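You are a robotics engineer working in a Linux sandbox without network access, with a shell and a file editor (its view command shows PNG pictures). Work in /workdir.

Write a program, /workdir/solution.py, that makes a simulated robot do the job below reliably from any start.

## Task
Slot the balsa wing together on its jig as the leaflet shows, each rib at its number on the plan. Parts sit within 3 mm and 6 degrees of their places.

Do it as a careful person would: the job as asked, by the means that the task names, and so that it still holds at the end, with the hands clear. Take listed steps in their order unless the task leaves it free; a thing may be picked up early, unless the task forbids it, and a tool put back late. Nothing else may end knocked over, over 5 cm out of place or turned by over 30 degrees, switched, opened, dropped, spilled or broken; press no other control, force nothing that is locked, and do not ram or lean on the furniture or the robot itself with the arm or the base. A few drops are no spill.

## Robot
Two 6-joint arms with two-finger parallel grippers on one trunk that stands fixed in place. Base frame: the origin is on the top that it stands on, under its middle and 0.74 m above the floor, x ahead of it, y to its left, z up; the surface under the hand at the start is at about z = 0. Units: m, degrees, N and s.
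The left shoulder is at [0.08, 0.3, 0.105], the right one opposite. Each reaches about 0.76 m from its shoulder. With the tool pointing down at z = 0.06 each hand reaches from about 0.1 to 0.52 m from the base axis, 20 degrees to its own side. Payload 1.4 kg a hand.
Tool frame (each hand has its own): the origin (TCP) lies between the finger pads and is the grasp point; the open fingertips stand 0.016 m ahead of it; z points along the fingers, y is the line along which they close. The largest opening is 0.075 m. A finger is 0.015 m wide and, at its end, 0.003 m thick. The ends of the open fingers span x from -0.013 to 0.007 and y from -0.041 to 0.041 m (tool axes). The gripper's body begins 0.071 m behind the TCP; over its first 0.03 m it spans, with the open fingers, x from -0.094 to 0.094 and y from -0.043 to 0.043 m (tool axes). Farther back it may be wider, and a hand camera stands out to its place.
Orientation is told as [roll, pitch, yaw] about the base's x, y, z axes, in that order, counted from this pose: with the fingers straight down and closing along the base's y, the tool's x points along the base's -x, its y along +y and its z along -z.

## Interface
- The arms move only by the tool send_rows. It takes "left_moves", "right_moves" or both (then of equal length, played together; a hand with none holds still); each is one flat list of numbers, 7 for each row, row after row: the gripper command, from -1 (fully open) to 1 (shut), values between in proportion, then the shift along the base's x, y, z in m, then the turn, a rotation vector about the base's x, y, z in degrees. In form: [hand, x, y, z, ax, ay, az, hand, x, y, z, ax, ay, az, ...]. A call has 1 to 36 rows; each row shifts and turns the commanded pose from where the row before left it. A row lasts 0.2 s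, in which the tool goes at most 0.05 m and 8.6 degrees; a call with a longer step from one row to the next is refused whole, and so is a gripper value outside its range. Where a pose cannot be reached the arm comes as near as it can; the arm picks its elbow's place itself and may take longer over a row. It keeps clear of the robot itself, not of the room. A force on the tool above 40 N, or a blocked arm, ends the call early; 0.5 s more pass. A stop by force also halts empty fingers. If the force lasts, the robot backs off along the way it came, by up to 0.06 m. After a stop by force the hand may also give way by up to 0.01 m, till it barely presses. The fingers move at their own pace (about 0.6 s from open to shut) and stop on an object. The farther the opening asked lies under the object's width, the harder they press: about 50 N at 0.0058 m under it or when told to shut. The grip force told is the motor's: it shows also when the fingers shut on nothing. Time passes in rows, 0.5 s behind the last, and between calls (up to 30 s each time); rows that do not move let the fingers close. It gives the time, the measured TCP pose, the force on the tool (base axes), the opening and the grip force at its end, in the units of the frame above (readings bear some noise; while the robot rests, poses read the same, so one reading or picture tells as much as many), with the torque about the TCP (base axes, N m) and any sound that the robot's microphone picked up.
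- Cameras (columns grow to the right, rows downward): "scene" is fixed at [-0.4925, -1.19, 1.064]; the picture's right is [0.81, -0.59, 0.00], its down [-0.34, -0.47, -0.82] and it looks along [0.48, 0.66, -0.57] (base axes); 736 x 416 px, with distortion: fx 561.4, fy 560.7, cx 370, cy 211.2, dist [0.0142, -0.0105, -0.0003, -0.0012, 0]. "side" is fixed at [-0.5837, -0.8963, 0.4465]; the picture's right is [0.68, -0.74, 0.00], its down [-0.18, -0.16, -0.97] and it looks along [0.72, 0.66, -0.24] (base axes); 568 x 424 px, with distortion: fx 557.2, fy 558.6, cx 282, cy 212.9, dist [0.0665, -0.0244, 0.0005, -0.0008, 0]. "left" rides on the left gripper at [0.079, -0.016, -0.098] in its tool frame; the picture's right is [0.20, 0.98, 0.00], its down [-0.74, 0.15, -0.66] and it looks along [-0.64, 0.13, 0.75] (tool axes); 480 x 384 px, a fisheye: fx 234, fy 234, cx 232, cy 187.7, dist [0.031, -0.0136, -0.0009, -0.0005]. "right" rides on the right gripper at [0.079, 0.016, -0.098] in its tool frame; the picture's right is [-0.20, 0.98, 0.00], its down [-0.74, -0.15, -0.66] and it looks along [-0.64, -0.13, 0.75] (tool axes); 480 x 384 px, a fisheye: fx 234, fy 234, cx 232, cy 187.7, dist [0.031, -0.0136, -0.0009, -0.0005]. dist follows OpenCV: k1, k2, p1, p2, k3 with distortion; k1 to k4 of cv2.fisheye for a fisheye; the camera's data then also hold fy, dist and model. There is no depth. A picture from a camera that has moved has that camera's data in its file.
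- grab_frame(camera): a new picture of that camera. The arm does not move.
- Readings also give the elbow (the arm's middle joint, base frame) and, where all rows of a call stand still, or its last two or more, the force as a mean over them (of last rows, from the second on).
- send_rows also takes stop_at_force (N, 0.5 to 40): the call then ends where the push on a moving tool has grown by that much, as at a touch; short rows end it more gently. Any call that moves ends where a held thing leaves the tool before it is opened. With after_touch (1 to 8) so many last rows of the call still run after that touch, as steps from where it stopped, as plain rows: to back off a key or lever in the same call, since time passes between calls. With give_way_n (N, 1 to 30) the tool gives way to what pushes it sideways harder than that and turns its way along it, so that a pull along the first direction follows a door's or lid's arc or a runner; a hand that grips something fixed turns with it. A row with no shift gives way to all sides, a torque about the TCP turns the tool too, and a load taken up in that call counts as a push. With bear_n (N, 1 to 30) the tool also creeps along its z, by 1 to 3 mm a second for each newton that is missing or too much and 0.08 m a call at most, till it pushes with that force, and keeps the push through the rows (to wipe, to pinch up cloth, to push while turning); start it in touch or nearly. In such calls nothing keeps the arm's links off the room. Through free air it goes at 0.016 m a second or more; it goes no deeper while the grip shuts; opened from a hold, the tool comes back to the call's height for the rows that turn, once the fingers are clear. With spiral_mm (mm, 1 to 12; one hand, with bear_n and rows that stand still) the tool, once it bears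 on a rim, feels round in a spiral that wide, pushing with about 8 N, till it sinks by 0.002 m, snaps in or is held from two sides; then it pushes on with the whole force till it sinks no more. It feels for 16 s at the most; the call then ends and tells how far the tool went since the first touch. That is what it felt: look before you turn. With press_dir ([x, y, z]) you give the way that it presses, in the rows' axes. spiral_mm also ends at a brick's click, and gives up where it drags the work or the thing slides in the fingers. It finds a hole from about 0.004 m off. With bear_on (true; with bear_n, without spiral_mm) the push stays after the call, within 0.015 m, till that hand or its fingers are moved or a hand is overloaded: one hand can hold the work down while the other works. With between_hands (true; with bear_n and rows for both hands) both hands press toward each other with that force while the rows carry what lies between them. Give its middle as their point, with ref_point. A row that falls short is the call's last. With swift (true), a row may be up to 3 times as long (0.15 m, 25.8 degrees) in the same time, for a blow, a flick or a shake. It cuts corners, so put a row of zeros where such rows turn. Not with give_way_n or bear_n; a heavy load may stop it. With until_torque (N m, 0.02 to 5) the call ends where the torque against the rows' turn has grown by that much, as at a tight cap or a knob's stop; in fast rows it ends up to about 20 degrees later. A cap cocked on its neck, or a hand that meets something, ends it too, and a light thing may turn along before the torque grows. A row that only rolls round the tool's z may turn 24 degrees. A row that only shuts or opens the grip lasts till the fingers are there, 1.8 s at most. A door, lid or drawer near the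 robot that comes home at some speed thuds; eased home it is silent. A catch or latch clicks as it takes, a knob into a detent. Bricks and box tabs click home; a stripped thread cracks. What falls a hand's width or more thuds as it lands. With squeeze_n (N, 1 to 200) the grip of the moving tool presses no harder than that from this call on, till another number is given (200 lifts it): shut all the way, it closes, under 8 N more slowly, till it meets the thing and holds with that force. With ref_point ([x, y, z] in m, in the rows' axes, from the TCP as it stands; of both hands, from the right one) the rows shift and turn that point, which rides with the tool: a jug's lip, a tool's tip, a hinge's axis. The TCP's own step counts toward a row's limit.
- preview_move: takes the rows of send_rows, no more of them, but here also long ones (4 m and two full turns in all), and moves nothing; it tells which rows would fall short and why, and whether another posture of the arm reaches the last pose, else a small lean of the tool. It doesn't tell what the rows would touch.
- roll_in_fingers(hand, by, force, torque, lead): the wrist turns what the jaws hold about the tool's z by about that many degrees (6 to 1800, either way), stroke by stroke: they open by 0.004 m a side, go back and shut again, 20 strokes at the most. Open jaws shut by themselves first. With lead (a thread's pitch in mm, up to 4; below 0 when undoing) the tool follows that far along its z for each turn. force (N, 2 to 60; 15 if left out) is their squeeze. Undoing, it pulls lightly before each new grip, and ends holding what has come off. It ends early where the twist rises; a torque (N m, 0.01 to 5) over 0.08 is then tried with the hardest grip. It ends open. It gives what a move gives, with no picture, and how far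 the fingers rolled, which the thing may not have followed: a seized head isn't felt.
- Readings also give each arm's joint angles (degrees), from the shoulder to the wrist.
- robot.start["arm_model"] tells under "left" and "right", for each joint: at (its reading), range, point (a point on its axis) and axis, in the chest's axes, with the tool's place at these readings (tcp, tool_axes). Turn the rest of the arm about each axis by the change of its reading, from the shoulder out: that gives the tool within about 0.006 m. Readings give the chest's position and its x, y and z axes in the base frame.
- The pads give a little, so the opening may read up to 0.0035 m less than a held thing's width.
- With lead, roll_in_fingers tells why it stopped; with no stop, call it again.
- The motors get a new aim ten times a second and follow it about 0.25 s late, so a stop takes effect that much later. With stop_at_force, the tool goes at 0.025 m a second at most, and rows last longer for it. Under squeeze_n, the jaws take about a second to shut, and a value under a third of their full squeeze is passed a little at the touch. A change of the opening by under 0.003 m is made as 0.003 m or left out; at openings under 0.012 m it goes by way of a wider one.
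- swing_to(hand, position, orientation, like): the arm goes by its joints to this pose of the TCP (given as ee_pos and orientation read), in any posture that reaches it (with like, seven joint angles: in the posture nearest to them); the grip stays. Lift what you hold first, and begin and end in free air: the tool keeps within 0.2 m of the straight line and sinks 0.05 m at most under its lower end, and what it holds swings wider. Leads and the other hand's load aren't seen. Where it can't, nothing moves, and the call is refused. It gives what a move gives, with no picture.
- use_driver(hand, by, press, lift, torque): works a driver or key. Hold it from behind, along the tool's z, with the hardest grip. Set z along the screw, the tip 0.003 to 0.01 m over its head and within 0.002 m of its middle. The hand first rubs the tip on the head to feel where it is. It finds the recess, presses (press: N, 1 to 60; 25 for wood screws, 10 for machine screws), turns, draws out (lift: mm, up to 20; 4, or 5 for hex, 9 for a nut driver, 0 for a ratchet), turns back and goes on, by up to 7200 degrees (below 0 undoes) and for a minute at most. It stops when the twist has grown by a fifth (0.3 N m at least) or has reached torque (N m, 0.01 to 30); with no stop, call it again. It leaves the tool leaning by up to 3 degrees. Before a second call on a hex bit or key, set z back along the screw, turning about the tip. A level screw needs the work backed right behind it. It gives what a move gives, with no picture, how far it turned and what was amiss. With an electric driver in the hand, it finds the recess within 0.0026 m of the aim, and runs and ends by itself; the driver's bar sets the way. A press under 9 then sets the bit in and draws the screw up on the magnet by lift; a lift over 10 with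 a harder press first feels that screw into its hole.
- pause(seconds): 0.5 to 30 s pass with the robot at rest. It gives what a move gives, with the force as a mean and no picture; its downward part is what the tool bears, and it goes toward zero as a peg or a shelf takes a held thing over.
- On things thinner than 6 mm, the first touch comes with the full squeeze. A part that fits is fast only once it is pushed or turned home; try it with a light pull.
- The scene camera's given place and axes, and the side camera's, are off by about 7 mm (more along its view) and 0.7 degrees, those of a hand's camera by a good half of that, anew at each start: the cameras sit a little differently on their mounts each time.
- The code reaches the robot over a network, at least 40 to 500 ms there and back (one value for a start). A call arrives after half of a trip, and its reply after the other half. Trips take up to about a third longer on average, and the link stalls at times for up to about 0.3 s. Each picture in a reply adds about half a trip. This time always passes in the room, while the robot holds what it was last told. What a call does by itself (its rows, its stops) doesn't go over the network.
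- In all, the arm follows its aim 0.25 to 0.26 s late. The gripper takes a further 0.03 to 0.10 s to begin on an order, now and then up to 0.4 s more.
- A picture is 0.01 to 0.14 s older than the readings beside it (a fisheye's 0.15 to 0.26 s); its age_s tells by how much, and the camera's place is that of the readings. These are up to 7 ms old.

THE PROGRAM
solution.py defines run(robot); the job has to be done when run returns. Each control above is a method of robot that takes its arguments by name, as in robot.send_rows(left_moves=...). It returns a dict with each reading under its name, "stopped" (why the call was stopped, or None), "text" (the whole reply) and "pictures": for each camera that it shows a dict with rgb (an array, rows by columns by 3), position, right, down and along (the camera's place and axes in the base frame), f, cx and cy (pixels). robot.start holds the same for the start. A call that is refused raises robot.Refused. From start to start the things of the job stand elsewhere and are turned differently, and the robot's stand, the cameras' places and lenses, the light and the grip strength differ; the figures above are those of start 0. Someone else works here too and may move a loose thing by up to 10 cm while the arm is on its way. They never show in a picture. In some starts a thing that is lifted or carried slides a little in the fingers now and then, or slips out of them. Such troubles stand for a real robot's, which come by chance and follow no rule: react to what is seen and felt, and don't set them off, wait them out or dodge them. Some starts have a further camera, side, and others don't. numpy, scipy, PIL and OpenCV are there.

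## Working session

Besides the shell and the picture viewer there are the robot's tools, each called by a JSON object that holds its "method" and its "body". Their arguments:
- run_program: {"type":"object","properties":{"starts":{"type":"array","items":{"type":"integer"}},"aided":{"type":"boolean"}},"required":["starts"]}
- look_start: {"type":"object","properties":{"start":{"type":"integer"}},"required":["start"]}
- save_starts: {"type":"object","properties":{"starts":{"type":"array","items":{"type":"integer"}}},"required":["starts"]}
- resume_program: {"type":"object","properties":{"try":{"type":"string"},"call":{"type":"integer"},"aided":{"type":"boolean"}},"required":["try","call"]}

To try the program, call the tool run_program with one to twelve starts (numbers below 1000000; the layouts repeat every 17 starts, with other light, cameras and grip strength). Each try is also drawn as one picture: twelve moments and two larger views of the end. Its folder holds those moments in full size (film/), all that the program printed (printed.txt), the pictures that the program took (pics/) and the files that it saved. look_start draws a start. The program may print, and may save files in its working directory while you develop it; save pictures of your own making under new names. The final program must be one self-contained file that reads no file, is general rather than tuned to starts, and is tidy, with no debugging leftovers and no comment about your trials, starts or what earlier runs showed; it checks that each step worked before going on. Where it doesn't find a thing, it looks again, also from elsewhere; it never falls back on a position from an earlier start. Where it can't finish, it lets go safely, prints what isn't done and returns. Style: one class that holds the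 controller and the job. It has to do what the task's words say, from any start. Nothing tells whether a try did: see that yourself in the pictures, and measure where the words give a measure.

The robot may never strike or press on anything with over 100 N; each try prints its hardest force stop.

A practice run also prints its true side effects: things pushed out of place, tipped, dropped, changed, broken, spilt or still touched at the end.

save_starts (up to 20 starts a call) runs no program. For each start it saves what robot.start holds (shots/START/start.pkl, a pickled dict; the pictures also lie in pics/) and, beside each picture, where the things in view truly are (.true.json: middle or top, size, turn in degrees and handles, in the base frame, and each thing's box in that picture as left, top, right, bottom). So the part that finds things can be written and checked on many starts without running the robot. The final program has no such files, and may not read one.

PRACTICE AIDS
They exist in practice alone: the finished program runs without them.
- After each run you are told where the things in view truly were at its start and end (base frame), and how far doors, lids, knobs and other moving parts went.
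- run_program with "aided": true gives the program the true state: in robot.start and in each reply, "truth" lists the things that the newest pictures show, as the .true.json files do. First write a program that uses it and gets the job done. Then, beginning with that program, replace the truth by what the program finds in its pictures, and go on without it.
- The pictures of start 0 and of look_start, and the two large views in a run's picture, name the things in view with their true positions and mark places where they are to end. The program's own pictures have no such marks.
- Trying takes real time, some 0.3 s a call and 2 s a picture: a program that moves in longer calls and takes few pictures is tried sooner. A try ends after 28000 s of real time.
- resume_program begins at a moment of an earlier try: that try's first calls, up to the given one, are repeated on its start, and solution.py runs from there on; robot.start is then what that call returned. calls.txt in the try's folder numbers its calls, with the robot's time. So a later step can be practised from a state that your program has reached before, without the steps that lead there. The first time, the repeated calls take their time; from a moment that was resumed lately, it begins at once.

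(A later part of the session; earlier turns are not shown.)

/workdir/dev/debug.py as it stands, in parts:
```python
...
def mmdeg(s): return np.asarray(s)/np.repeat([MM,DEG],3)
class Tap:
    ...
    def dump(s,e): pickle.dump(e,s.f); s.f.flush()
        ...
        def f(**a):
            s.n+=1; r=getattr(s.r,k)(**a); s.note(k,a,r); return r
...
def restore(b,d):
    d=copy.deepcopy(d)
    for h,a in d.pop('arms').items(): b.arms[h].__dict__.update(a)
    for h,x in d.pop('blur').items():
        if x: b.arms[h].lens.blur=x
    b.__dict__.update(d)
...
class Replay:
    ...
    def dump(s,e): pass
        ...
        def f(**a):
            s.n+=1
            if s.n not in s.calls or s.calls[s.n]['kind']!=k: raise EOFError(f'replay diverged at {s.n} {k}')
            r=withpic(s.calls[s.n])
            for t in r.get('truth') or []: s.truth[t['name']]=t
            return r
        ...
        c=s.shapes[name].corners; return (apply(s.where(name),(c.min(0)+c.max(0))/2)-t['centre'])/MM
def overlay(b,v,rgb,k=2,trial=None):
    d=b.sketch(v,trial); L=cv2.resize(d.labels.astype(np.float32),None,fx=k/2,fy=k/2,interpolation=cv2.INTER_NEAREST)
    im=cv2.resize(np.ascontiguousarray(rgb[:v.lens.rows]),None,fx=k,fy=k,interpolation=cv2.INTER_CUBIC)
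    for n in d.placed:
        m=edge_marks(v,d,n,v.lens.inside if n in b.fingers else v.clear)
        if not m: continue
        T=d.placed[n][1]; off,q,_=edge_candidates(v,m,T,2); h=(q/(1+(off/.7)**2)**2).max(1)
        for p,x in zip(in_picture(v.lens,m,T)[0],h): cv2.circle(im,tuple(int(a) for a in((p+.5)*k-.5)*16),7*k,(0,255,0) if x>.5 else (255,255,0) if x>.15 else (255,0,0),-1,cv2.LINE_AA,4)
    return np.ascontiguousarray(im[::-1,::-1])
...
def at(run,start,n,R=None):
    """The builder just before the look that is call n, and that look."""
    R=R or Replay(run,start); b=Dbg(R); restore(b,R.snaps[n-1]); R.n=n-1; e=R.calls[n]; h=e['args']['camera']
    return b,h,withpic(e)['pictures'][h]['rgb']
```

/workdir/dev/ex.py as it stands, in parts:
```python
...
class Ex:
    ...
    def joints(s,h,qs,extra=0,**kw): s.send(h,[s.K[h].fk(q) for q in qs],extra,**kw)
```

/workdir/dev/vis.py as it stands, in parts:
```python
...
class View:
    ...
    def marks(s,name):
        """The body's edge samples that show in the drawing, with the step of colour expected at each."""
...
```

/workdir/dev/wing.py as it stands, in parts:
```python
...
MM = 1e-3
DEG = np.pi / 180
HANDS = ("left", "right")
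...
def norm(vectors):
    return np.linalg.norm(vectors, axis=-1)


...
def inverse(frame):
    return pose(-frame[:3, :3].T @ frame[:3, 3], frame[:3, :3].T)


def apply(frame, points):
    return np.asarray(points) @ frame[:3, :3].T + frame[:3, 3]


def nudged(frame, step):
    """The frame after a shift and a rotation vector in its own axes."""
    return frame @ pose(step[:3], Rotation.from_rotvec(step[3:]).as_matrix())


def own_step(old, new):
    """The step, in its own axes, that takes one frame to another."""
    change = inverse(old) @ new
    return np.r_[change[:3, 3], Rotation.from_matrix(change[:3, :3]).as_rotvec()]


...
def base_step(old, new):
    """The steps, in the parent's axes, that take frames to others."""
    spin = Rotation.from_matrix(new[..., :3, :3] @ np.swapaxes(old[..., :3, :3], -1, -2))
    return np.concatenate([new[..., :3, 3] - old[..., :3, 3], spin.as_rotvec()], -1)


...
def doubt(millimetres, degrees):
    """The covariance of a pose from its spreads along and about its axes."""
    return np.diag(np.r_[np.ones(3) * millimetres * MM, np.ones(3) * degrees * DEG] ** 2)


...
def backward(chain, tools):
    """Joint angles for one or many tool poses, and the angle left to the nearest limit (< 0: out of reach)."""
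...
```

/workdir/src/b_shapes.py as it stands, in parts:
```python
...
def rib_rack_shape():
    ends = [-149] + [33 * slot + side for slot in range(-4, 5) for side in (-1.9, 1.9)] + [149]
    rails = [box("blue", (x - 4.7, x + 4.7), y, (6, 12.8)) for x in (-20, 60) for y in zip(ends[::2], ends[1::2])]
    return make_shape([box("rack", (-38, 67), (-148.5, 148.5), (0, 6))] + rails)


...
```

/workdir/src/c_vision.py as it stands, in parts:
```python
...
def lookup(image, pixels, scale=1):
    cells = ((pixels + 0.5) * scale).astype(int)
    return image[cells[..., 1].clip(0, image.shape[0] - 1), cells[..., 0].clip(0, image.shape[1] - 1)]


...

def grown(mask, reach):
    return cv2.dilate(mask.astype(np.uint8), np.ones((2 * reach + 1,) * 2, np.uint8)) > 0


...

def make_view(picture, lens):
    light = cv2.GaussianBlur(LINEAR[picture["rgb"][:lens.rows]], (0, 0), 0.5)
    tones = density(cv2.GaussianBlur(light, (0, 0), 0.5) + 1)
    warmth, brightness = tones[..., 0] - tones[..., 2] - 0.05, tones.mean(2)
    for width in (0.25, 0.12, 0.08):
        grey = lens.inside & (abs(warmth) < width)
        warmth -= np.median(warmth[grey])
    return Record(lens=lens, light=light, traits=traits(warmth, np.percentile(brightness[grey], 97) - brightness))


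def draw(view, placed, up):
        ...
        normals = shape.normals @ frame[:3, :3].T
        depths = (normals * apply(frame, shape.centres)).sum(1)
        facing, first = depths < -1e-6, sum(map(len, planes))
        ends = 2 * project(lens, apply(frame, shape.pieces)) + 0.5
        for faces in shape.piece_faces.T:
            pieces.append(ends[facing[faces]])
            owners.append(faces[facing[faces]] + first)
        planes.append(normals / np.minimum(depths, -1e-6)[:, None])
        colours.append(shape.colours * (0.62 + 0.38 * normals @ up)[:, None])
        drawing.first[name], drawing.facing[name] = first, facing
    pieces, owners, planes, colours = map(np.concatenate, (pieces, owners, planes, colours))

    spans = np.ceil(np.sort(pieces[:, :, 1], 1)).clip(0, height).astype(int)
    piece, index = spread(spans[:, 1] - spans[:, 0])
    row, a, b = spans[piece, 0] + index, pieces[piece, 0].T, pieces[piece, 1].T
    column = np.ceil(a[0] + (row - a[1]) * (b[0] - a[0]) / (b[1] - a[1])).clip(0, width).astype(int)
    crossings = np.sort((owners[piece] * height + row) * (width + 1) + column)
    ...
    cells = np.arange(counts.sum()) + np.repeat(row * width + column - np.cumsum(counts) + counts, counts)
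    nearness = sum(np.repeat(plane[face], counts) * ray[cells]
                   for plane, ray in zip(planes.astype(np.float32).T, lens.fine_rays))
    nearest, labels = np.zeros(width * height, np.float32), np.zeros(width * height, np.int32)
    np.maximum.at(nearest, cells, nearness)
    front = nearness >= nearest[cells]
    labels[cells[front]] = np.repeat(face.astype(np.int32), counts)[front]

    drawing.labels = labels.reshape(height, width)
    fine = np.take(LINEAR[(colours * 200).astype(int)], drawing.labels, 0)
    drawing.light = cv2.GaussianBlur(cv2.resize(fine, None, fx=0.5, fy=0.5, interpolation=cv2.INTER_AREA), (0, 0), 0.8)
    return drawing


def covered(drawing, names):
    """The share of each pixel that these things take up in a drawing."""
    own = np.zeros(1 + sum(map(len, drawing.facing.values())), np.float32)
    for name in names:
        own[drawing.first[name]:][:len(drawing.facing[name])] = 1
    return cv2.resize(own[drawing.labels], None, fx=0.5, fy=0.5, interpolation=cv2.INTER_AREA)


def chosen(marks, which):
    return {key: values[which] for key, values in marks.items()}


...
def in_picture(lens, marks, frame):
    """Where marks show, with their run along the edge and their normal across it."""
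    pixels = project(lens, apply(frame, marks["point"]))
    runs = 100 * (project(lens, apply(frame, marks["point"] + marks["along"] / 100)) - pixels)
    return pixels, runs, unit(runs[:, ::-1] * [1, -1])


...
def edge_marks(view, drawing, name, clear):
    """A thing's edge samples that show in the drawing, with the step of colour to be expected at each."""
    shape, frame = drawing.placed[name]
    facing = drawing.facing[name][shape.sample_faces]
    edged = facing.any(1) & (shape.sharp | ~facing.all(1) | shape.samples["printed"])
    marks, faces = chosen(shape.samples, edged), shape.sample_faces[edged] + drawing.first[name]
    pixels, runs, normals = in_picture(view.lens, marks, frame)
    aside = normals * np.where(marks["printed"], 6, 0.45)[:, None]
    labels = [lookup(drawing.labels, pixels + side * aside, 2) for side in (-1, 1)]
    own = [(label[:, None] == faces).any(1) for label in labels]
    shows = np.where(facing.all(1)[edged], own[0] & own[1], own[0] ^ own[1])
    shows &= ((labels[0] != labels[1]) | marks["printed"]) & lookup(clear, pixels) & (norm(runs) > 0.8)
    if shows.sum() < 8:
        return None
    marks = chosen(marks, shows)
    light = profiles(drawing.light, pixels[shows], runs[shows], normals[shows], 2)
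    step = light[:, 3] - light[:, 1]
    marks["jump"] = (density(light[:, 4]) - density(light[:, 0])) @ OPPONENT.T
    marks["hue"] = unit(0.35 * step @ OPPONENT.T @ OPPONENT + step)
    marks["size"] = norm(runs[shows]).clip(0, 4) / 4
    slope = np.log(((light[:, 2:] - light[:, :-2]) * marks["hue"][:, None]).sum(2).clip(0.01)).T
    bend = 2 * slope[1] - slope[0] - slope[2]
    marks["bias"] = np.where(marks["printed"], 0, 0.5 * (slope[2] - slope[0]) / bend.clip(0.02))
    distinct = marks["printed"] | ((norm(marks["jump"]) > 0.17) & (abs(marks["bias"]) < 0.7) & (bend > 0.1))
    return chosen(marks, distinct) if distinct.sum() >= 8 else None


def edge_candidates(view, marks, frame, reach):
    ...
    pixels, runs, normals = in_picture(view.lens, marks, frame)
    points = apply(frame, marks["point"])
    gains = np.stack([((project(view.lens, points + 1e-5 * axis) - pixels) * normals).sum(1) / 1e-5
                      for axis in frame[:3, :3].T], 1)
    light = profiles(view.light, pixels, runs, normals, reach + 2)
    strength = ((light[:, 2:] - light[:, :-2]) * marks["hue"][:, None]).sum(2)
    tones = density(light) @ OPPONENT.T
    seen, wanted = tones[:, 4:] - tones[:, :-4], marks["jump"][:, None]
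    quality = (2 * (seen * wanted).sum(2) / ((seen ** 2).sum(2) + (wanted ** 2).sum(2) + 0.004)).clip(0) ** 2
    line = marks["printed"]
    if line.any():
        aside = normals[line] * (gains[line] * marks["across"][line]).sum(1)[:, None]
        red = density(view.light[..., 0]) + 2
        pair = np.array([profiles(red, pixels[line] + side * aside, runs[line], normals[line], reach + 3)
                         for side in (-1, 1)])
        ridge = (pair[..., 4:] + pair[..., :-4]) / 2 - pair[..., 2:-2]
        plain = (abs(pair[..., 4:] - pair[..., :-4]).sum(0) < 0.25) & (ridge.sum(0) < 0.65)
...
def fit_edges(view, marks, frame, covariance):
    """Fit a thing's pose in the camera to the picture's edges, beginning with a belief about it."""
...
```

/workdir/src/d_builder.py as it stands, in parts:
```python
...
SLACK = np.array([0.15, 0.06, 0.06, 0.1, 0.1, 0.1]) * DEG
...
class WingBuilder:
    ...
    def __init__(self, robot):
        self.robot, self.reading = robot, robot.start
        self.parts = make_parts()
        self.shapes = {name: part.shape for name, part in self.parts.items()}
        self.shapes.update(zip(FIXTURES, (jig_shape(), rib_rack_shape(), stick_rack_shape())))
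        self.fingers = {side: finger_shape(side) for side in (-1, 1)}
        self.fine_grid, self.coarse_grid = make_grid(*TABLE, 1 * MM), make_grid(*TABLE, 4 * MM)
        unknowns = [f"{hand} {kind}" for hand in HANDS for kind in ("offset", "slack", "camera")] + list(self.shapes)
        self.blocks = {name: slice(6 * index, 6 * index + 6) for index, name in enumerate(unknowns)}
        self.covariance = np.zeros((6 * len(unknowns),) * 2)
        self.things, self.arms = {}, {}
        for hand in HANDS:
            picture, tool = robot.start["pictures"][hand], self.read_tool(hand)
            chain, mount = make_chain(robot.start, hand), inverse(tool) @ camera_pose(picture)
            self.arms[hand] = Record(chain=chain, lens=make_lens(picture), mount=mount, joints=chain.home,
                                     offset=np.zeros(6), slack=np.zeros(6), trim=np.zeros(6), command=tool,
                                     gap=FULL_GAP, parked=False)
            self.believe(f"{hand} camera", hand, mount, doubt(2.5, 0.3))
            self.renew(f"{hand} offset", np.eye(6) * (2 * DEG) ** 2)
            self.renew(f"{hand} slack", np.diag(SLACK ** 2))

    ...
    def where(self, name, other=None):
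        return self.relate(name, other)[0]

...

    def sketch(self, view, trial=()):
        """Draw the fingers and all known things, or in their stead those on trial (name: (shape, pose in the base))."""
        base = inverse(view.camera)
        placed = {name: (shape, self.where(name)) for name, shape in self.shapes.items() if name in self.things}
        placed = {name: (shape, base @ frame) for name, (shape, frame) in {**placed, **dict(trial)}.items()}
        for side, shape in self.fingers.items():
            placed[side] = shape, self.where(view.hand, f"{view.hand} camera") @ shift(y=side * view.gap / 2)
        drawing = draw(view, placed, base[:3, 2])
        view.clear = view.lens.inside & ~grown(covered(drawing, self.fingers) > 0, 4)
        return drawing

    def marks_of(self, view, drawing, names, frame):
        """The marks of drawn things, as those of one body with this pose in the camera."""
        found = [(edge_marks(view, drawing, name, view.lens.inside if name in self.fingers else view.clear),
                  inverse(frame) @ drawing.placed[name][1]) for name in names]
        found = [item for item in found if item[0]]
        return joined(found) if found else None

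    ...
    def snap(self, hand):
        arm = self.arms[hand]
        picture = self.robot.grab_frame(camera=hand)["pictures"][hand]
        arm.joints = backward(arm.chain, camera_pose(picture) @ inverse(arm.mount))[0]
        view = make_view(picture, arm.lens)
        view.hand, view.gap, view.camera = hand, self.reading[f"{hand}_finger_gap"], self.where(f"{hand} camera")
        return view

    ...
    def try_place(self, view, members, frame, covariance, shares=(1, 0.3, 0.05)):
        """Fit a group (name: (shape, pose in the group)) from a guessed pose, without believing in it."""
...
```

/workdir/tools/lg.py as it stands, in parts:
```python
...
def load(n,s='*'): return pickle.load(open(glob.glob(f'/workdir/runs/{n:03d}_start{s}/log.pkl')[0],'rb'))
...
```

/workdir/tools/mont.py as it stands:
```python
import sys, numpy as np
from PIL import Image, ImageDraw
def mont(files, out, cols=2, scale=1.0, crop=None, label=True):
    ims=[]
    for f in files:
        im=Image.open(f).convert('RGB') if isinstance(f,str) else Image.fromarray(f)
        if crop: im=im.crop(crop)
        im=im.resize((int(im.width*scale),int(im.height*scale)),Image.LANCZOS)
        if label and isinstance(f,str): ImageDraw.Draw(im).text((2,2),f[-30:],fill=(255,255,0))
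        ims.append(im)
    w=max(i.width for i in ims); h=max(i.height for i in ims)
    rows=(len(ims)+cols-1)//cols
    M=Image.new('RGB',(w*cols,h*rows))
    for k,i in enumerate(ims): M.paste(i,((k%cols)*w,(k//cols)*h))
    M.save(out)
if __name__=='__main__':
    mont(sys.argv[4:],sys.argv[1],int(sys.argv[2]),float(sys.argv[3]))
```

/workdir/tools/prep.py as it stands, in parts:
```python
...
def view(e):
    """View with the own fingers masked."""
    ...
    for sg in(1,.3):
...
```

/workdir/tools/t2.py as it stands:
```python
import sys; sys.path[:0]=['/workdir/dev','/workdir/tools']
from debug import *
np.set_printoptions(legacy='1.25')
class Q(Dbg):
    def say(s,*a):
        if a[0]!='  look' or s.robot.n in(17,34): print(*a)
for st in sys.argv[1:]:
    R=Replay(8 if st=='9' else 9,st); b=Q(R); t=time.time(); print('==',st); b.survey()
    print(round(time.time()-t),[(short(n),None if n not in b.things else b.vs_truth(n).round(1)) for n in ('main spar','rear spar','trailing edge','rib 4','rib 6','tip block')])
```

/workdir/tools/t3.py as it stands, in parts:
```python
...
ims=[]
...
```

View /workdir/v/m.png

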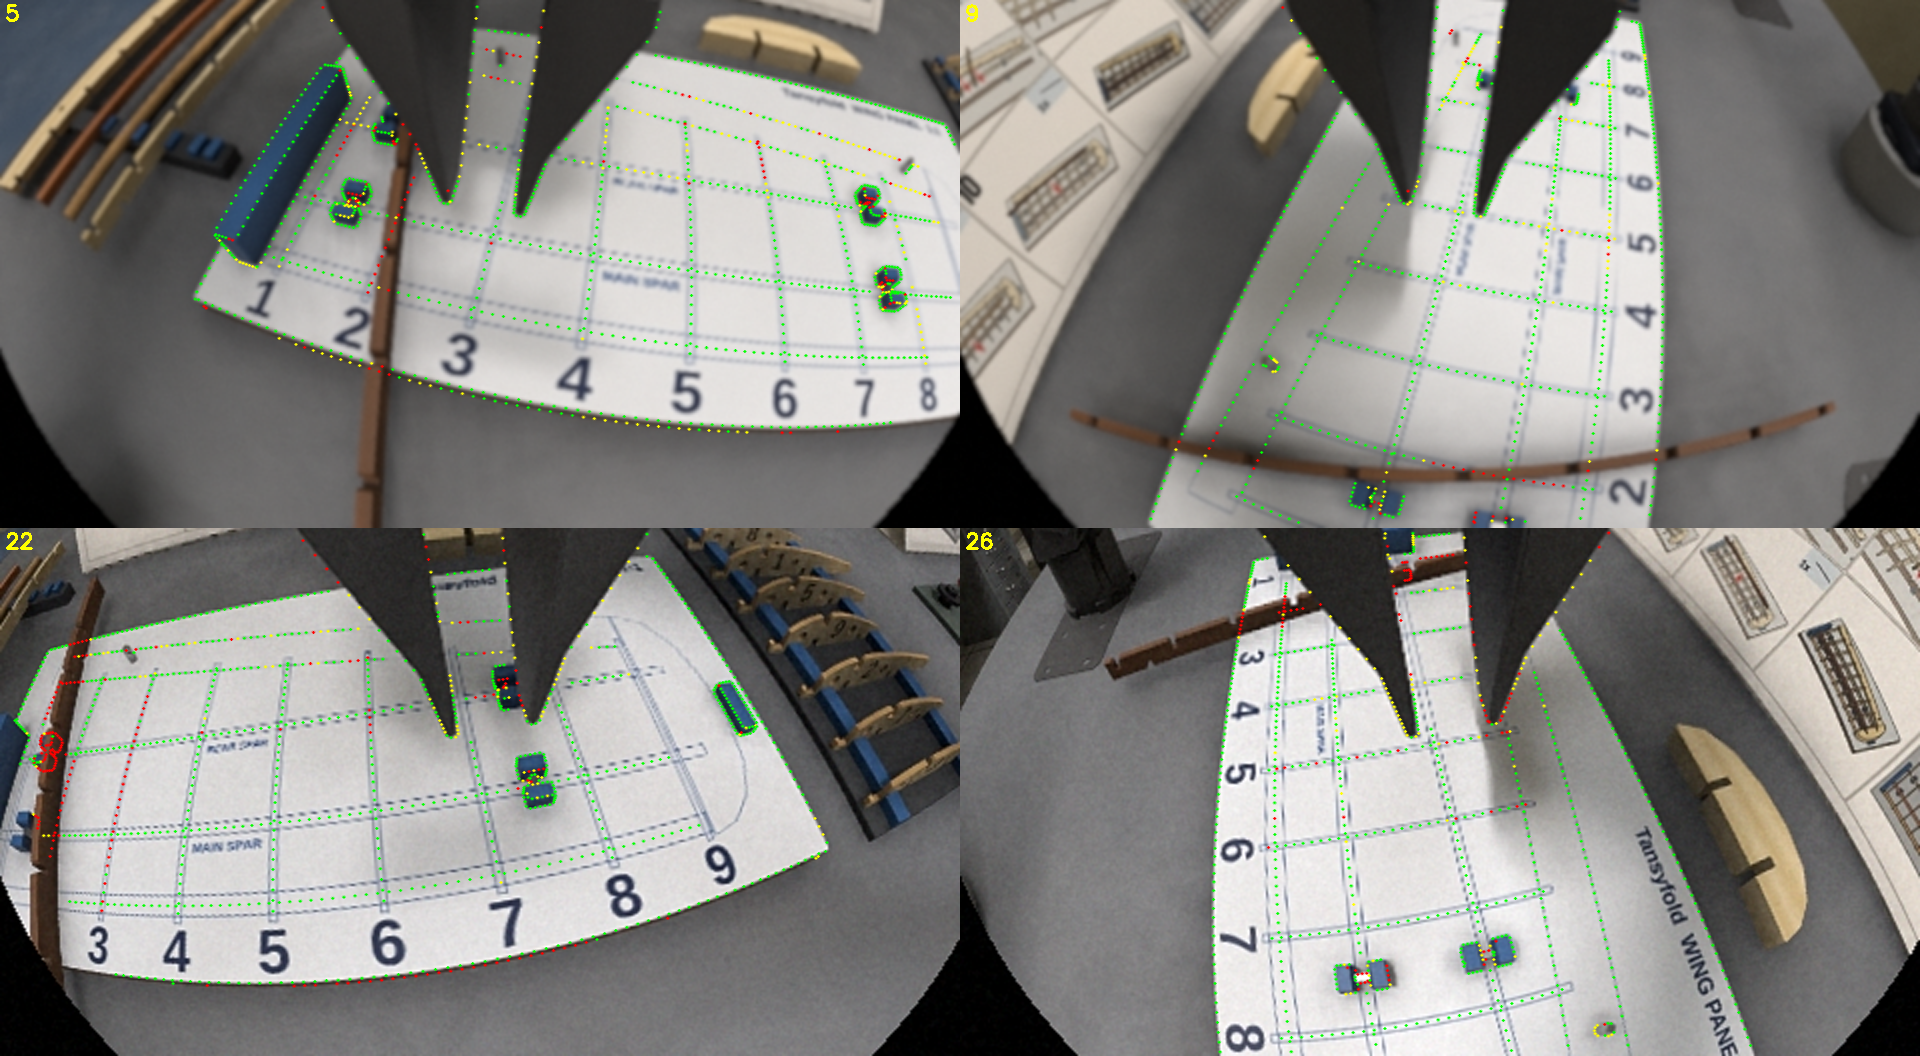

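```bash
cd /workdir && python - <<'E'
s=open('src/c_vision.py').read()
old=s[s.index("    marks, faces = chosen(shape.samples, edged)"):s.index("    if shows.sum() < 8:")]
s=s.replace(old,'''    marks = chosen(shape.samples, edged)
    pixels, runs, normals = in_picture(view.lens, marks, frame)
    sides = pixels + np.multiply.outer([-1, 1], normals * np.where(marks["printed"], 6, 0.45)[:, None])
    faces = lookup(drawing.labels, sides, 2) - drawing.first[name]
    own = (faces >= 0) & (faces < len(shape.normals))
    hidden = lookup(drawing.nearness, sides, 2) * (norm(apply(frame, marks["point"])) - 0.8 * MM) > 1
    shows = own.any(0) & ~hidden.all(0) & ~(hidden & ~own).any(0) & (faces[0] != faces[1])
    shows = np.where(marks["printed"], (faces == 1).all(0), shows) & lookup(clear, pixels) & (norm(runs) > 0.8)
''')
s=s.replace("drawing.labels = labels.reshape(height, width)","drawing.labels, drawing.nearness = labels.reshape(height, width), nearest.reshape(height, width)")
open('src/c_vision.py','w').write(s)
s=open('dev/debug.py').read().replace('trial=None','trial=()'); open('dev/debug.py','w').write(s)
E
./mk; python tools/t3.py 2 | sed 's/array//g' && python -c "
from PIL import Image
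i=Image.open('/workdir/v/m.png'); print(i.size)"
```

```text
== 2
jig [(0.71, 401, ([273., 110.,   4.])), (0.36, 382, ([349., 108.,   1.])), (0.36, 410, ([347.,  68.,  -1.])), (0.71, 399, ([273., 110.,   4.]))]
stick rack [(0.4, 977, ([396., 315.,  -1.])), (0.3, 905, ([366., 316.,  -2.])), (0.32, 856, ([337., 317.,  -2.])), (0.34, 748, ([275., 318.,  -1.]))]
  look l le:67/78 stra:56/164 ji:71/271s4 masp:1/152! resp:48/118 tred:41/98! do:73/58 tosp:51/92
jig [(0.69, 322, ([275.,  85.,  -1.])), (0.29, 376, ([351.,  85.,  -1.])), (0.31, 385, ([351.,  45.,   0.])), (0.69, 322, ([275.,  85.,  -1.]))]
rib rack [(0.38, 1228, ([ 364., -199.,   -2.])), (0.22, 1130, ([ 363., -239.,   -2.])), (0.34, 1212, ([ 397., -200.,   -2.])), (0.33, 1227, ([ 331., -199.,   -2.]))]
  look r ri:53/81 rira:50/325s5 ri1:60/85 ri2:40/94! ri3:60/90 ri4:29/87! ri5:49/57 ri6:21/33! ri7:31/20! ri8:9/17! ri9:23/17!
(1600, 692)
```

View /workdir/v/m.png

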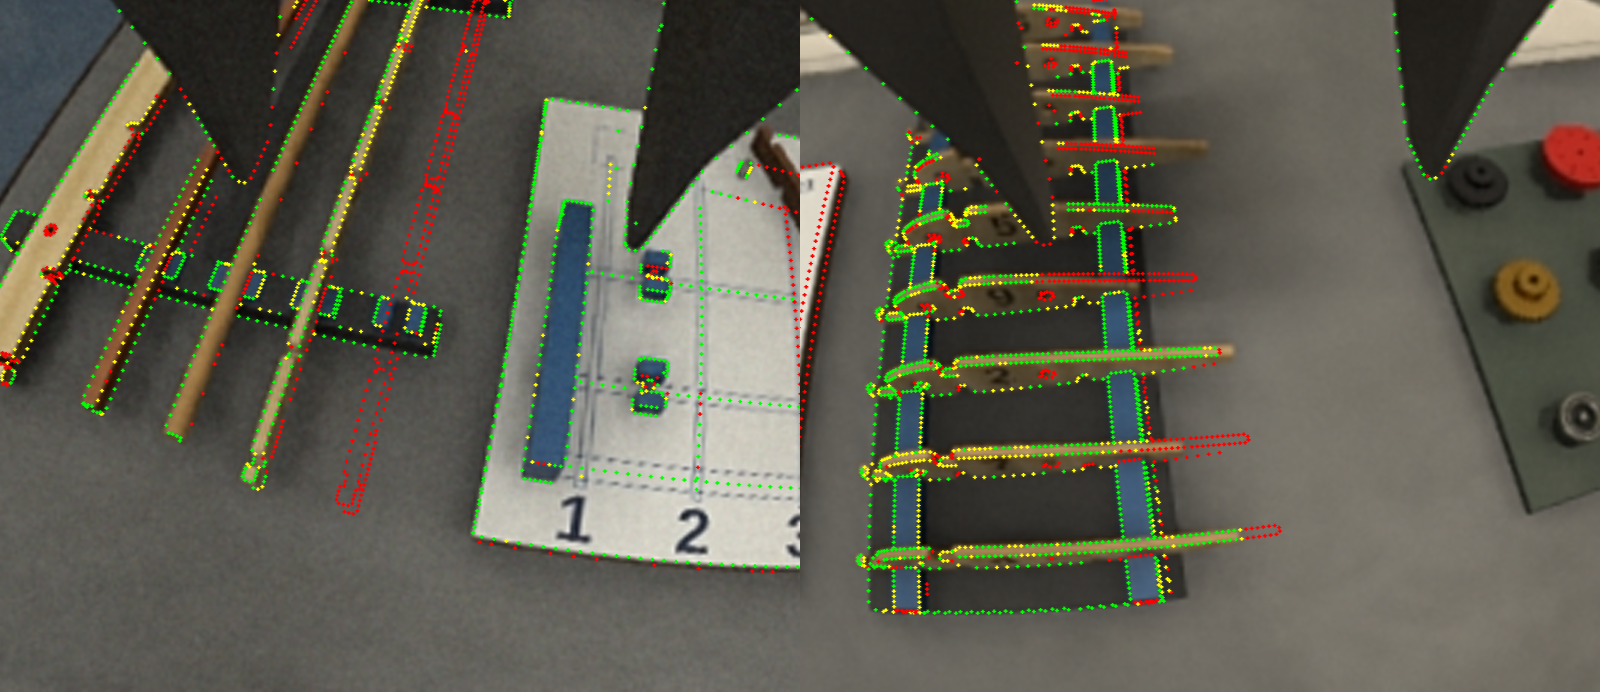

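```bash
cd /workdir && python - <<'E'
s=open('src/c_vision.py').read()
s=s.replace('''def make_view(picture, lens):''','''def blur_of(grey):
    """The blur of the strongest edges (pixels), told from how much a further blur flattens them."""
    sharp, soft = (np.hypot(*np.gradient(image)) for image in (grey, cv2.GaussianBlur(grey, (0, 0), 1.5)))
    strong = (soft > np.percentile(soft, 98)) & (soft > 0.97 * cv2.dilate(soft, None))
    return np.sqrt(np.clip(1.5 ** 2 / (np.percentile(sharp[strong] / soft[strong], 35) ** 2 - 1) - 0.5, 0.4, 4))


def make_view(picture, lens):''')
s=s.replace('''    return Record(lens=lens, light=light, traits=traits(warmth, np.percentile(brightness[grey], 97) - brightness))''','''    return Record(lens=lens, light=light, blur=blur_of(light[..., 1]),
                  traits=traits(warmth, np.percentile(brightness[grey], 97) - brightness))''')
s=s.replace('''    drawing.light = cv2.GaussianBlur(cv2.resize(fine, None, fx=0.5, fy=0.5, interpolation=cv2.INTER_AREA), (0, 0), 0.8)''','''    drawing.light = cv2.GaussianBlur(halved(fine), (0, 0), view.blur)''')
s=s.replace('''    return cv2.resize(own[drawing.labels], None, fx=0.5, fy=0.5, interpolation=cv2.INTER_AREA)''','''    return halved(own[drawing.labels])''')
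s=s.replace('''def grown(''','''def halved(image):
    return cv2.resize(image, None, fx=0.5, fy=0.5, interpolation=cv2.INTER_AREA)


def grown(''')
s=s.replace('''    quality = (2 * (seen * wanted)''','''    shade = 0.5 * np.minimum(abs(seen[..., 1]), abs(wanted[..., 1]))
    seen[..., 0] += (wanted - seen)[..., 0].clip(-shade, shade)
    quality = (2 * (seen * wanted)''')
s=s.replace("(0.62 + 0.38 * normals @ up)","(0.57 + 0.43 * normals @ up)")
open('src/c_vision.py','w').write(s)
s=open('src/b_shapes.py').read().replace('(-38, 67)','(-38, 71.5)'); open('src/b_shapes.py','w').write(s)
E
./mk; cat > tools/t4.py <<'E'
import sys; sys.path[:0]=['/workdir/dev','/workdir/tools']
from debug import *
np.set_printoptions(legacy='1.25')
out={}
for st in sys.argv[1:]:
    R=Replay(8 if st=='9' else 9,st); last=max(R.snaps)
    for hand in HANDS:
        bl=[];rows=[];gaps=[];obs=[]
        for n,e in R.calls.items():
            if e['kind']!='grab_frame' or e['args']['camera']!=hand: continue
            b,h,rgb=at(0,0,n,R); fin=R.snaps[last]; rd=b.reading; cg=b.arms[h].gap; restore(b,fin); b.reading=rd; b.arms[h].slack*=0
            v=b.snap(h); f=b.try_place(v,{'jig':(b.shapes['jig'],np.eye(4))},b.where('jig'),doubt(3,1))
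            if f and f.match>.5 and f.size>60: obs.append((b.arms[h].joints.copy(),f.frame,f.firmness))
            d=b.sketch(v); bl.append((v.blur,blur_of(d.light[...,1])))
            T=b.where(h,h+' camera'); g=[]
            for side in(-1,1):
                m=b.marks_of(v,d,[side],T); m=chosen(m,m['point'][:,2]>-.045); ff=fit_edges(v,m,T,doubt(1.5,.05)); g.append(own_step(T,ff.frame)[:3]*1e3)
            gaps.append((cg*1e3,v.gap*1e3,*(g[1]-g[0]),*(g[1]+g[0])/2))
        out[st,hand]=(b.arms[hand].chain,b.arms[hand].mount,b.things[hand+' camera'].frame,obs,b.where('jig'))
        gaps=np.array(gaps)
        print(st,hand,'blur',np.array(bl)[:,0],np.mean(bl,0),'mount',mmdeg(base_step(b.arms[hand].mount,b.things[hand+' camera'].frame)))
        print('    gapread-cmd',gaps[:,1]-gaps[:,0],'dy',gaps[:,3],'mean',gaps[:,2:].mean(0))
pickle.dump(out,open('/tmp/obs%s.pkl'%sys.argv[1],'wb'))
E
python tools/t4.py 1 2 5 > /tmp/a & python tools/t4.py 9 10 11 16 > /tmp/b; wait; cat /tmp/a /tmp/b
```

```text
1 left blur [0.83 0.82 0.77 0.91 0.92 0.93 0.91 0.89] [0.87 0.87] mount [-0.9   5.01  4.55  0.2  -0.33 -0.38]
    gapread-cmd [ 0.1  0.3  0.2  0.3 -0.5 -0.5 -0.5 -0.5] dy [ 0.18 -0.02  0.35 -0.01  0.38  0.33  0.51  0.41] mean [-0.15  0.27  0.55 -0.31  0.14  0.3 ]
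1 right blur [0.63 0.63 0.63 0.63 0.69 0.68 0.68 0.65] [0.65 0.67] mount [ 1.91  1.74 -3.61 -0.38 -0.5  -0.13]
    gapread-cmd [ 0.1  0.3  0.5  0.3 -0.2 -0.2 -0.2 -0.2] dy [0.83 0.18 0.13 0.15 0.4  0.43 0.44 0.39] mean [-0.    0.37 -0.03 -0.32 -0.02  0.62]
2 left blur [0.63 0.63 0.63 0.63 0.63 0.63 0.63 0.63] [0.63 0.65] mount [-0.04 -0.64  2.99  0.03  0.04 -0.13]
    gapread-cmd [ 0.  -0.4 -0.5 -0.4  0.   0.   0.   0. ] dy [ 0.27  0.06  0.33 -0.02  0.11  0.07  0.15  0.23] mean [-0.17  0.15  0.5  -0.14  0.04  0.1 ]
2 right blur [0.63 0.63 0.63 0.63 0.71 0.67 0.68 0.63] [0.65 0.67] mount [ 2.59 -1.82  2.77 -0.19 -0.4  -0.11]
    gapread-cmd [ 0.  -0.2 -0.3 -0.2 -0.4 -0.4 -0.4 -0.4] dy [0.37 0.03 0.24 0.06 0.07 0.3  0.19 0.37] mean [ 0.1   0.2   0.01 -0.22  0.01  0.3 ]
5 left blur [0.69 0.69 0.69 0.79 0.79 0.77 0.78 0.78] [0.75 0.76] mount [-4.45  2.97  2.54 -0.2   0.13 -0.35]
    gapread-cmd [-0.1  0.2  0.2  0.2 -0.4 -0.4 -0.4 -0.4] dy [0.23 0.06 0.25 0.09 0.39 0.12 0.13 0.54] mean [-0.3   0.23  1.06 -0.32  0.29  0.29]
5 right blur [0.63 0.63 0.63 0.63 0.63 0.63 0.63 0.63] [0.63 0.65] mount [ 3.59 -1.56  0.5  -0.05  0.    0.01]
    gapread-cmd [-0.1  0.2  0.2  0.2 -0.1 -0.1 -0.1 -0.1] dy [ 0.24  0.03  0.11 -0.01  0.23  0.13  0.21  0.18] mean [ 0.17  0.14 -0.24 -0.19 -0.15  0.1 ]
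9 left blur [0.98 0.98 0.98 1.05 1.06 1.08 1.06 1.06] [1.03 1.03] mount [ 4.58 -3.57 -2.79 -0.08 -0.33 -0.12]
    gapread-cmd [ 0.  -0.2 -0.2 -0.2  0.   0.   0.   0. ] dy [0.19 0.16 0.19 0.08 0.15 0.08 0.23 0.18] mean [-0.15  0.16  0.38 -0.14 -0.04  0.12]
9 right blur [0.63 0.63 0.63 0.63 0.63 0.63 0.63 0.63] [0.63 0.65] mount [ 1.69 -1.94  7.33  0.85 -0.28 -0.19]
    gapread-cmd [0.  0.2 0.2 0.2 0.  0.  0.  0. ] dy [-0.85 -0.1   0.15 -0.1   0.56  0.26  0.39  0.28] mean [ 0.04  0.07 -0.22 -0.07  0.34  0.25]
10 left blur [0.63 0.63 0.63 0.69 0.69 0.69 0.66 0.68] [0.66 0.69] mount [ 5.83  6.73 -0.77  0.06  0.18 -0.18]
    gapread-cmd [ 0.2 -0.4 -0.4 -0.4  0.2  0.2  0.2  0.2] dy [ 0.08  0.06  0.13 -0.09  0.03  0.1  -0.    0.09] mean [ 0.1   0.05 -0.07 -0.21 -0.14  0.07]
10 right blur [0.72 0.7  0.71 0.76 0.81 0.79 0.79 0.76] [0.76 0.75] mount [-1.82  4.61 -1.48 -0.   -0.58 -0.03]
    gapread-cmd [0.2 0.  0.  0.  0.2 0.2 0.2 0.2] dy [ 0.23  0.31  0.46  0.18 -0.02  0.12 -0.33  0.15] mean [ 0.2   0.14 -0.3  -0.02 -0.02  0.15]
11 left blur [0.63 0.63 0.63 0.63 0.63 0.63 0.63 0.63] [0.63 0.66] mount [ 4.43  2.11 -1.05 -0.22  0.18 -0.09]
    gapread-cmd [ 0.  -0.4 -0.4 -0.4 -0.5 -0.5 -0.5 -0.5] dy [ 0.06  0.13  0.03  0.1  -0.01 -0.12  0.01  0.1 ] mean [ 0.04  0.04  0.2  -0.24  0.01  0.06]
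11 right blur [0.75 0.77 0.73 0.84 0.85 0.86 0.85 0.83] [0.81 0.8 ] mount [-4.64 -0.27  3.84  0.06 -0.37 -0.03]
    gapread-cmd [ 0.   0.   0.   0.  -0.3 -0.3 -0.3 -0.3] dy [0.44 0.13 0.28 0.11 0.45 0.31 0.35 0.3 ] mean [ 0.09  0.3  -0.23 -0.16 -0.05  0.44]
16 left blur [0.63 0.63 0.63 0.63 0.63 0.63 0.63 0.63] [0.63 0.65] mount [-1.67 -3.3  -0.44  0.05 -0.1  -0.1 ]
    gapread-cmd [ 0.   0.2  0.1  0.2 -0.1 -0.1 -0.1 -0.1] dy [0.23 0.21 0.28 0.02 0.24 0.17 0.35 0.1 ] mean [-0.31  0.2   1.08 -0.07  0.21  0.14]
16 right blur [0.71 0.66 0.65 0.73 0.8  0.77 0.78 0.73] [0.73 0.73] mount [ 1.68  1.19  2.09 -0.5  -0.09 -0.24]
    gapread-cmd [ 0.  -0.2 -0.1 -0.2 -0.1 -0.1 -0.1 -0.1] dy [ 0.01  0.12  0.09  0.09 -0.21 -0.02  0.05  0.23] mean [ 0.29  0.04 -0.64 -0.07 -0.19 -0.14]
```

```bash
cd /workdir && sed -i 's/hand, mount, doubt(2.5, 0.3))/hand, mount, doubt(3.5, 0.35))/' src/d_builder.py && ./mk && cat > tools/t5.py <<'E'
import sys; sys.path[:0]=['/workdir/dev','/workdir/tools']
from debug import *
from scipy.optimize import least_squares
O={**pickle.load(open('/tmp/obs1.pkl','rb')),**pickle.load(open('/tmp/obs9.pkl','rb'))}
for st in('1','2','5','9','10','11','16'):
    def res(x,raw=False):
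        J=nudged(O[st,'left'][4],x[24:]); r=[]; D={}
        for i,h in enumerate(HANDS):
            ch,X0,X,obs,_=O[st,h]; Xe=nudged(X,x[12+6*i:18+6*i])
            q=backward(ch,np.array([J@inverse(f)@inverse(Xe) for _,f,_ in obs]))[0]
            d=q-np.array([o[0] for o in obs])-x[6*i:6*i+6]; D[h]=d/DEG
            r+=[(d/SLACK).ravel(),x[6*i:6*i+6]/(2*DEG),x[12+6*i:18+6*i]/np.repeat([.001,.4*DEG],3)]
        if raw: return D,J
        return np.concatenate(r+[[J[2,3]/.001,J[2,0]/.002,J[2,1]/.002]])
    s=least_squares(res,np.zeros(30),diff_step=None,x_scale=.01,jac=lambda x:np.array([(res(x+e)-res(x-e))/2e-3 for e in np.eye(30)*1e-3]).T)
    D,J=res(s.x,True); C=np.linalg.inv(s.jac.T@s.jac)
    print(st,'jig',J[:3,3]*1e3,round(np.degrees(J[1,0]),2),'sd',mmdeg(np.sqrt(np.diag(C))[24:]),'cost',round(2*s.cost),s.x[:6]/DEG,s.x[6:12]/DEG)
    if st in('2',): print(np.vstack(list(D.values())))
E
python tools/t5.py; python tools/t2.py 2 5 > /tmp/a & python tools/t2.py 9 16 > /tmp/b; wait; cat /tmp/a /tmp/b | sed 's/array//g' | grep -v ^jig
```

```text
1 jig [268.89 -19.28  -1.25] -1.74 sd [0.33 0.28 0.68 0.05 0.06 0.05] cost 182 [ 1.83  0.42 -0.09 -1.55  0.16  2.67] [-1.63  0.28  0.28  2.52  2.03  1.17]
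2 jig [283.    86.89  -0.08] -1.34 sd [0.35 0.27 0.6  0.05 0.06 0.05] cost 338 [ 0.38  0.75 -0.38 -3.69 -1.23  0.79] [-1.82  0.5  -0.24 -0.44 -1.52 -0.  ]
[[ 0.09  0.05  0.11  0.1  -0.07 -0.19]
 [-0.11  0.03 -0.04  0.1  -0.11 -0.1 ]
 [-0.23 -0.12  0.2  -0.08 -0.02  0.18]
 [-0.15  0.01  0.13 -0.01  0.05  0.19]
 [ 0.18 -0.03  0.19 -0.09  0.01 -0.15]
 [ 0.09  0.06 -0.28 -0.01  0.06  0.12]
 [-0.01 -0.03 -0.06  0.1   0.17  0.19]
 [ 0.14  0.03 -0.25 -0.11 -0.09 -0.23]
 [ 0.05 -0.06  0.03 -0.08 -0.04 -0.14]
 [-0.07 -0.11  0.26  0.    0.01 -0.09]
 [-0.08  0.18  0.02  0.05  0.12  0.17]
 [-0.02  0.21  0.28  0.07  0.14 -0.01]
 [ 0.04  0.11 -0.14  0.08  0.03 -0.15]
 [ 0.08 -0.09 -0.24  0.02 -0.02  0.24]
 [ 0.01 -0.06 -0.11 -0.02 -0.03  0.17]
 [-0.03 -0.19 -0.12 -0.14 -0.21 -0.2 ]]
5 jig [264.58 -13.11   4.33] -0.21 sd [0.32 0.27 0.68 0.05 0.06 0.05] cost 1057 [ 0.51  0.69 -1.72  2.85 -0.38 -1.47] [ 0.06  0.41 -1.31  3.35  1.22 -1.42]
9 jig [261.68  88.45  -1.14] -0.96 sd [0.36 0.27 0.65 0.05 0.06 0.05] cost 197 [ 0.68  0.34  0.81  0.34 -0.43 -2.79] [-1.19  0.32  0.79  3.09 -0.67 -0.64]
10 jig [264.98 -12.3    0.1 ] -0.08 sd [0.32 0.28 0.68 0.05 0.06 0.05] cost 181 [-0.04  0.45 -0.25  1.64 -0.58 -0.68] [-0.61  0.23  0.13  1.35 -1.03 -2.96]
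11 jig [268.4  -16.93   1.73] -1.29 sd [0.33 0.28 0.68 0.05 0.06 0.05] cost 309 [ 1.26  0.35 -1.16  0.18 -1.2  -3.29] [-0.7   0.27 -0.93  2.82  2.17 -0.78]
16 jig [279.62  87.27  -5.69] 0.33 sd [0.35 0.27 0.6  0.05 0.06 0.05] cost 1631 [-0.05  1.12 -1.62 -1.15 -2.1  -4.16] [ 0.53  0.57  0.43 -2.75  1.48 -2.29]
== 2
stick rack [(0.42, 998, ([396., 316.,  -1.])), (0.42, 1003, ([396., 316.,  -1.])), (0.34, 878, ([337., 317.,  -2.])), (0.35, 771, ([275., 318.,  -1.]))]
  look l le:65/79 stra:55/172 ji:67/291s4 masp:1/154! resp:52/125 tred:44/100! do:77/56 tosp:66/93
rib rack [(0.42, 1242, ([ 364., -200.,   -2.])), (0.22, 1203, ([ 363., -239.,   -2.])), (0.37, 1251, ([ 331., -199.,   -1.])), (0.38, 1224, ([ 397., -200.,   -2.]))]
  look r ri:57/77 rira:57/344s5 ri1:56/91 ri2:41/95! ri3:60/92 ri4:30/88! ri5:49/57 ri6:21/33! ri7:29/21! ri8:6/16! ri9:21/17!
tails [4.37 7.75 3.09 9.93 6.31 2.78 9.43 4.53 7.48] [1. 1. 1. 1. 1. 1. 1. 1. 1.]
   cand rear spar 91.9 [420. 351.   1.] -90 [(0.47, 166, 0.98)]
   cand trailing edge 263.1 [404. 467.  13.] 89 [(0.5, 161, 0.99), (0.59, 81, 0.92)]
   cand trailing edge 190.8 [400. 471.   5.] -90 [(0.5, 146, 0.99)]
   cand trailing edge 250.4 [434. 475.   9.] 90 [(0.45, 159, 0.99), (0.57, 76, 0.98)]
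   cand trailing edge 248.1 [435. 473.  10.] -90 [(0.48, 147, 0.99), (0.56, 75, 0.98)]
   cand trailing edge 195.3 [369. 470.   7.] -91 [(0.5, 151, 0.99)]
   cand trailing edge 187.6 [372. 471.   6.] 89 [(0.46, 160, 0.99)]
   cand rib 1 132.1 [ 392. -204.    1.] -91 [(0.6, 86, 0.94), (0.6, 91, 0.97)]
   cand rib 3 129.0 [ 463. -203.    4.] -91 [(0.61, 82, 0.97), (0.47, 74, 0.96)]
   cand tip block 155.3 [ 616. -229.   -5.] -100 [(0.73, 69, 0.99), (0.71, 25, 0.99)]
34 [('masp', None), ('resp', ([ 35.3,  -3.2, -11.1])), ('tred', ([19.7, -5.5, -2.3])), ('ri4', ([ 8. , -2.9, -0.4])), ('ri6', None), ('tibl', ([10.6, -7.7, -6.1]))]
== 5
stick rack [(0.26, 1041, ([372., 219.,  -2.])), (0.26, 1043, ([372., 219.,  -2.])), (0.26, 1043, ([372., 219.,  -2.])), (0.01, 204, ([716., 271.,   4.]))]
  look l le:67/80 ji:76/255
== 9
stick rack [(0.41, 895, ([371., 333.,  -1.])), (0.34, 804, ([331., 331.,  -2.])), (0.31, 784, ([304., 331.,  -2.])), (0.3, 934, ([412., 334.,  -2.]))]
  look l le:68/75 stra:58/151 ji:72/248s5 masp:0/160! resp:65/111 tred:49/99 do:85/41 tosp:71/90
rib rack [(0.41, 1307, ([ 343., -197.,   -1.])), (0.18, 1209, ([ 342., -231.,   -3.])), (0.38, 1262, ([ 376., -198.,   -2.])), (0.37, 1247, ([ 310., -197.,   -1.]))]
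  look r ri:68/76 rira:58/388 ri1:54/83 ri2:46/97 ri3:65/95 ri4:34/91! ri5:54/78 ri6:31/50! ri7:29/31! ri8:8/19! ri9:21/20!
tails [3.99 6.88 2.62 9.22 5.95 2.28 9.26 4.19 7.3 ] [1. 1. 1. 1. 1. 1. 1. 1. 1.]
   cand main spar 123.6 [376. 424.  16.] 91 [(0.45, 78, 0.91), (0.51, 117, 0.92)]
   cand main spar 126.0 [383. 425.  16.] -88 [(0.46, 74, 0.91), (0.52, 118, 0.92)]
   cand tip block 212.6 [446. -17.  -2.] 89 [(0.7, 115, 0.97)]
   cand tip block 46.0 [430. 488.  -2.] 1 [(0.45, 29, 1.0), (0.89, 8, 0.99)]
25 [('masp', ([ 88.4, 210.5,   4.7])), ('resp', ([-3.3, -3.3, -1. ])), ('tred', ([-2.2, -2.8, -0.9])), ('ri4', ([-11.5,  -1.2,   0. ])), ('ri6', None), ('tibl', ([-7.3, -3.5, -1.8]))]
== 16
stick rack [(0.31, 978, ([388., 329.,  -1.])), (0.25, 860, ([347., 329.,  -2.])), (0.26, 820, ([307., 328.,  -2.])), (0.29, 475, ([188., 326.,  -1.]))]
  look l le:71/81 stra:51/166 ji:71/248s3 masp:1/159! resp:0/133! tred:45/106! do:75/50 tosp:65/90
rib rack [(0.42, 1198, ([ 366., -201.,   -4.])), (0.21, 1198, ([ 366., -234.,   -6.])), (0.18, 1159, ([ 333., -234.,   -5.])), (0.37, 1209, ([ 333., -201.,   -4.]))]
  look r ri:57/78 rira:55/321s6! ri1:56/91 ri2:42/95! ri3:60/90s3 ri4:34/80! ri5:37/54s3! ri6:15/30! ri7:26/19s4! ri8:14/19! ri9:27/17!
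tails [4.5  7.47 2.98 8.99 5.53 1.88 8.28 3.94 6.51] [1. 1. 1. 1. 1. 1. 1. 1. 1.]
   cand trailing edge 191.3 [390. 479.  10.] 91 [(0.51, 158, 0.99)]
   cand trailing edge 183.6 [383. 483.   6.] -89 [(0.51, 144, 0.99)]
   cand trailing edge 249.0 [418. 485.   9.] -89 [(0.49, 146, 0.99), (0.58, 72, 0.99)]
   cand trailing edge 237.2 [427. 486.   9.] 91 [(0.45, 156, 0.99), (0.56, 70, 0.98)]
   cand trailing edge 190.8 [350. 479.  10.] 90 [(0.51, 158, 0.99)]
   cand trailing edge 183.7 [354. 482.   6.] -89 [(0.5, 146, 0.99)]
   cand rib 8 110.9 [ 363. -195.    6.] -90 [(0.56, 84, 0.95), (0.55, 82, 0.95)]
   cand tip block 229.0 [441. -28.  -0.] -90 [(0.66, 81, 0.96), (0.54, 62, 0.85)]
35 [('masp', None), ('resp', None), ('tred', ([40.9, 11.8, -6.8])), ('ri4', ([12.7, -3.4, -2.3])), ('ri6', None), ('tibl', ([ 6.6, -2. , -1.7]))]Traceback (most recent call last):
  File "/workdir/tools/t2.py", line 8, in <module>
    R=Replay(8 if st=='9' else 9,st); b=Q(R); t=time.time(); print('==',st); b.survey()
                                                                             ~~~~~~~~^^
  File "/workdir/dev/wing.py", line 1022, in survey
    if not self.shows(views[-1], member):
           ~~~~~~~~~~^^^^^^^^^^^^^^^^^^^
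  File "/workdir/dev/wing.py", line 968, in shows
    fit, wood = view.fits.get(name), woodiness(view, view.drawing, name)
                                     ~~~~~~~~~^^^^^^^^^^^^^^^^^^^^^^^^^^
  File "/workdir/dev/wing.py", line 613, in woodiness
    return view.traits[..., 0][(covered(drawing, [name]) > 0.7) & view.clear]
                                ~~~~~~~^^^^^^^^^^^^^^^^^
  File "/workdir/dev/wing.py", line 473, in covered
    own[drawing.first[name]:][:len(drawing.facing[name])] = 1
        ~~~~~~~~~~~~~^^^^^^
KeyError: 'main spar'
```

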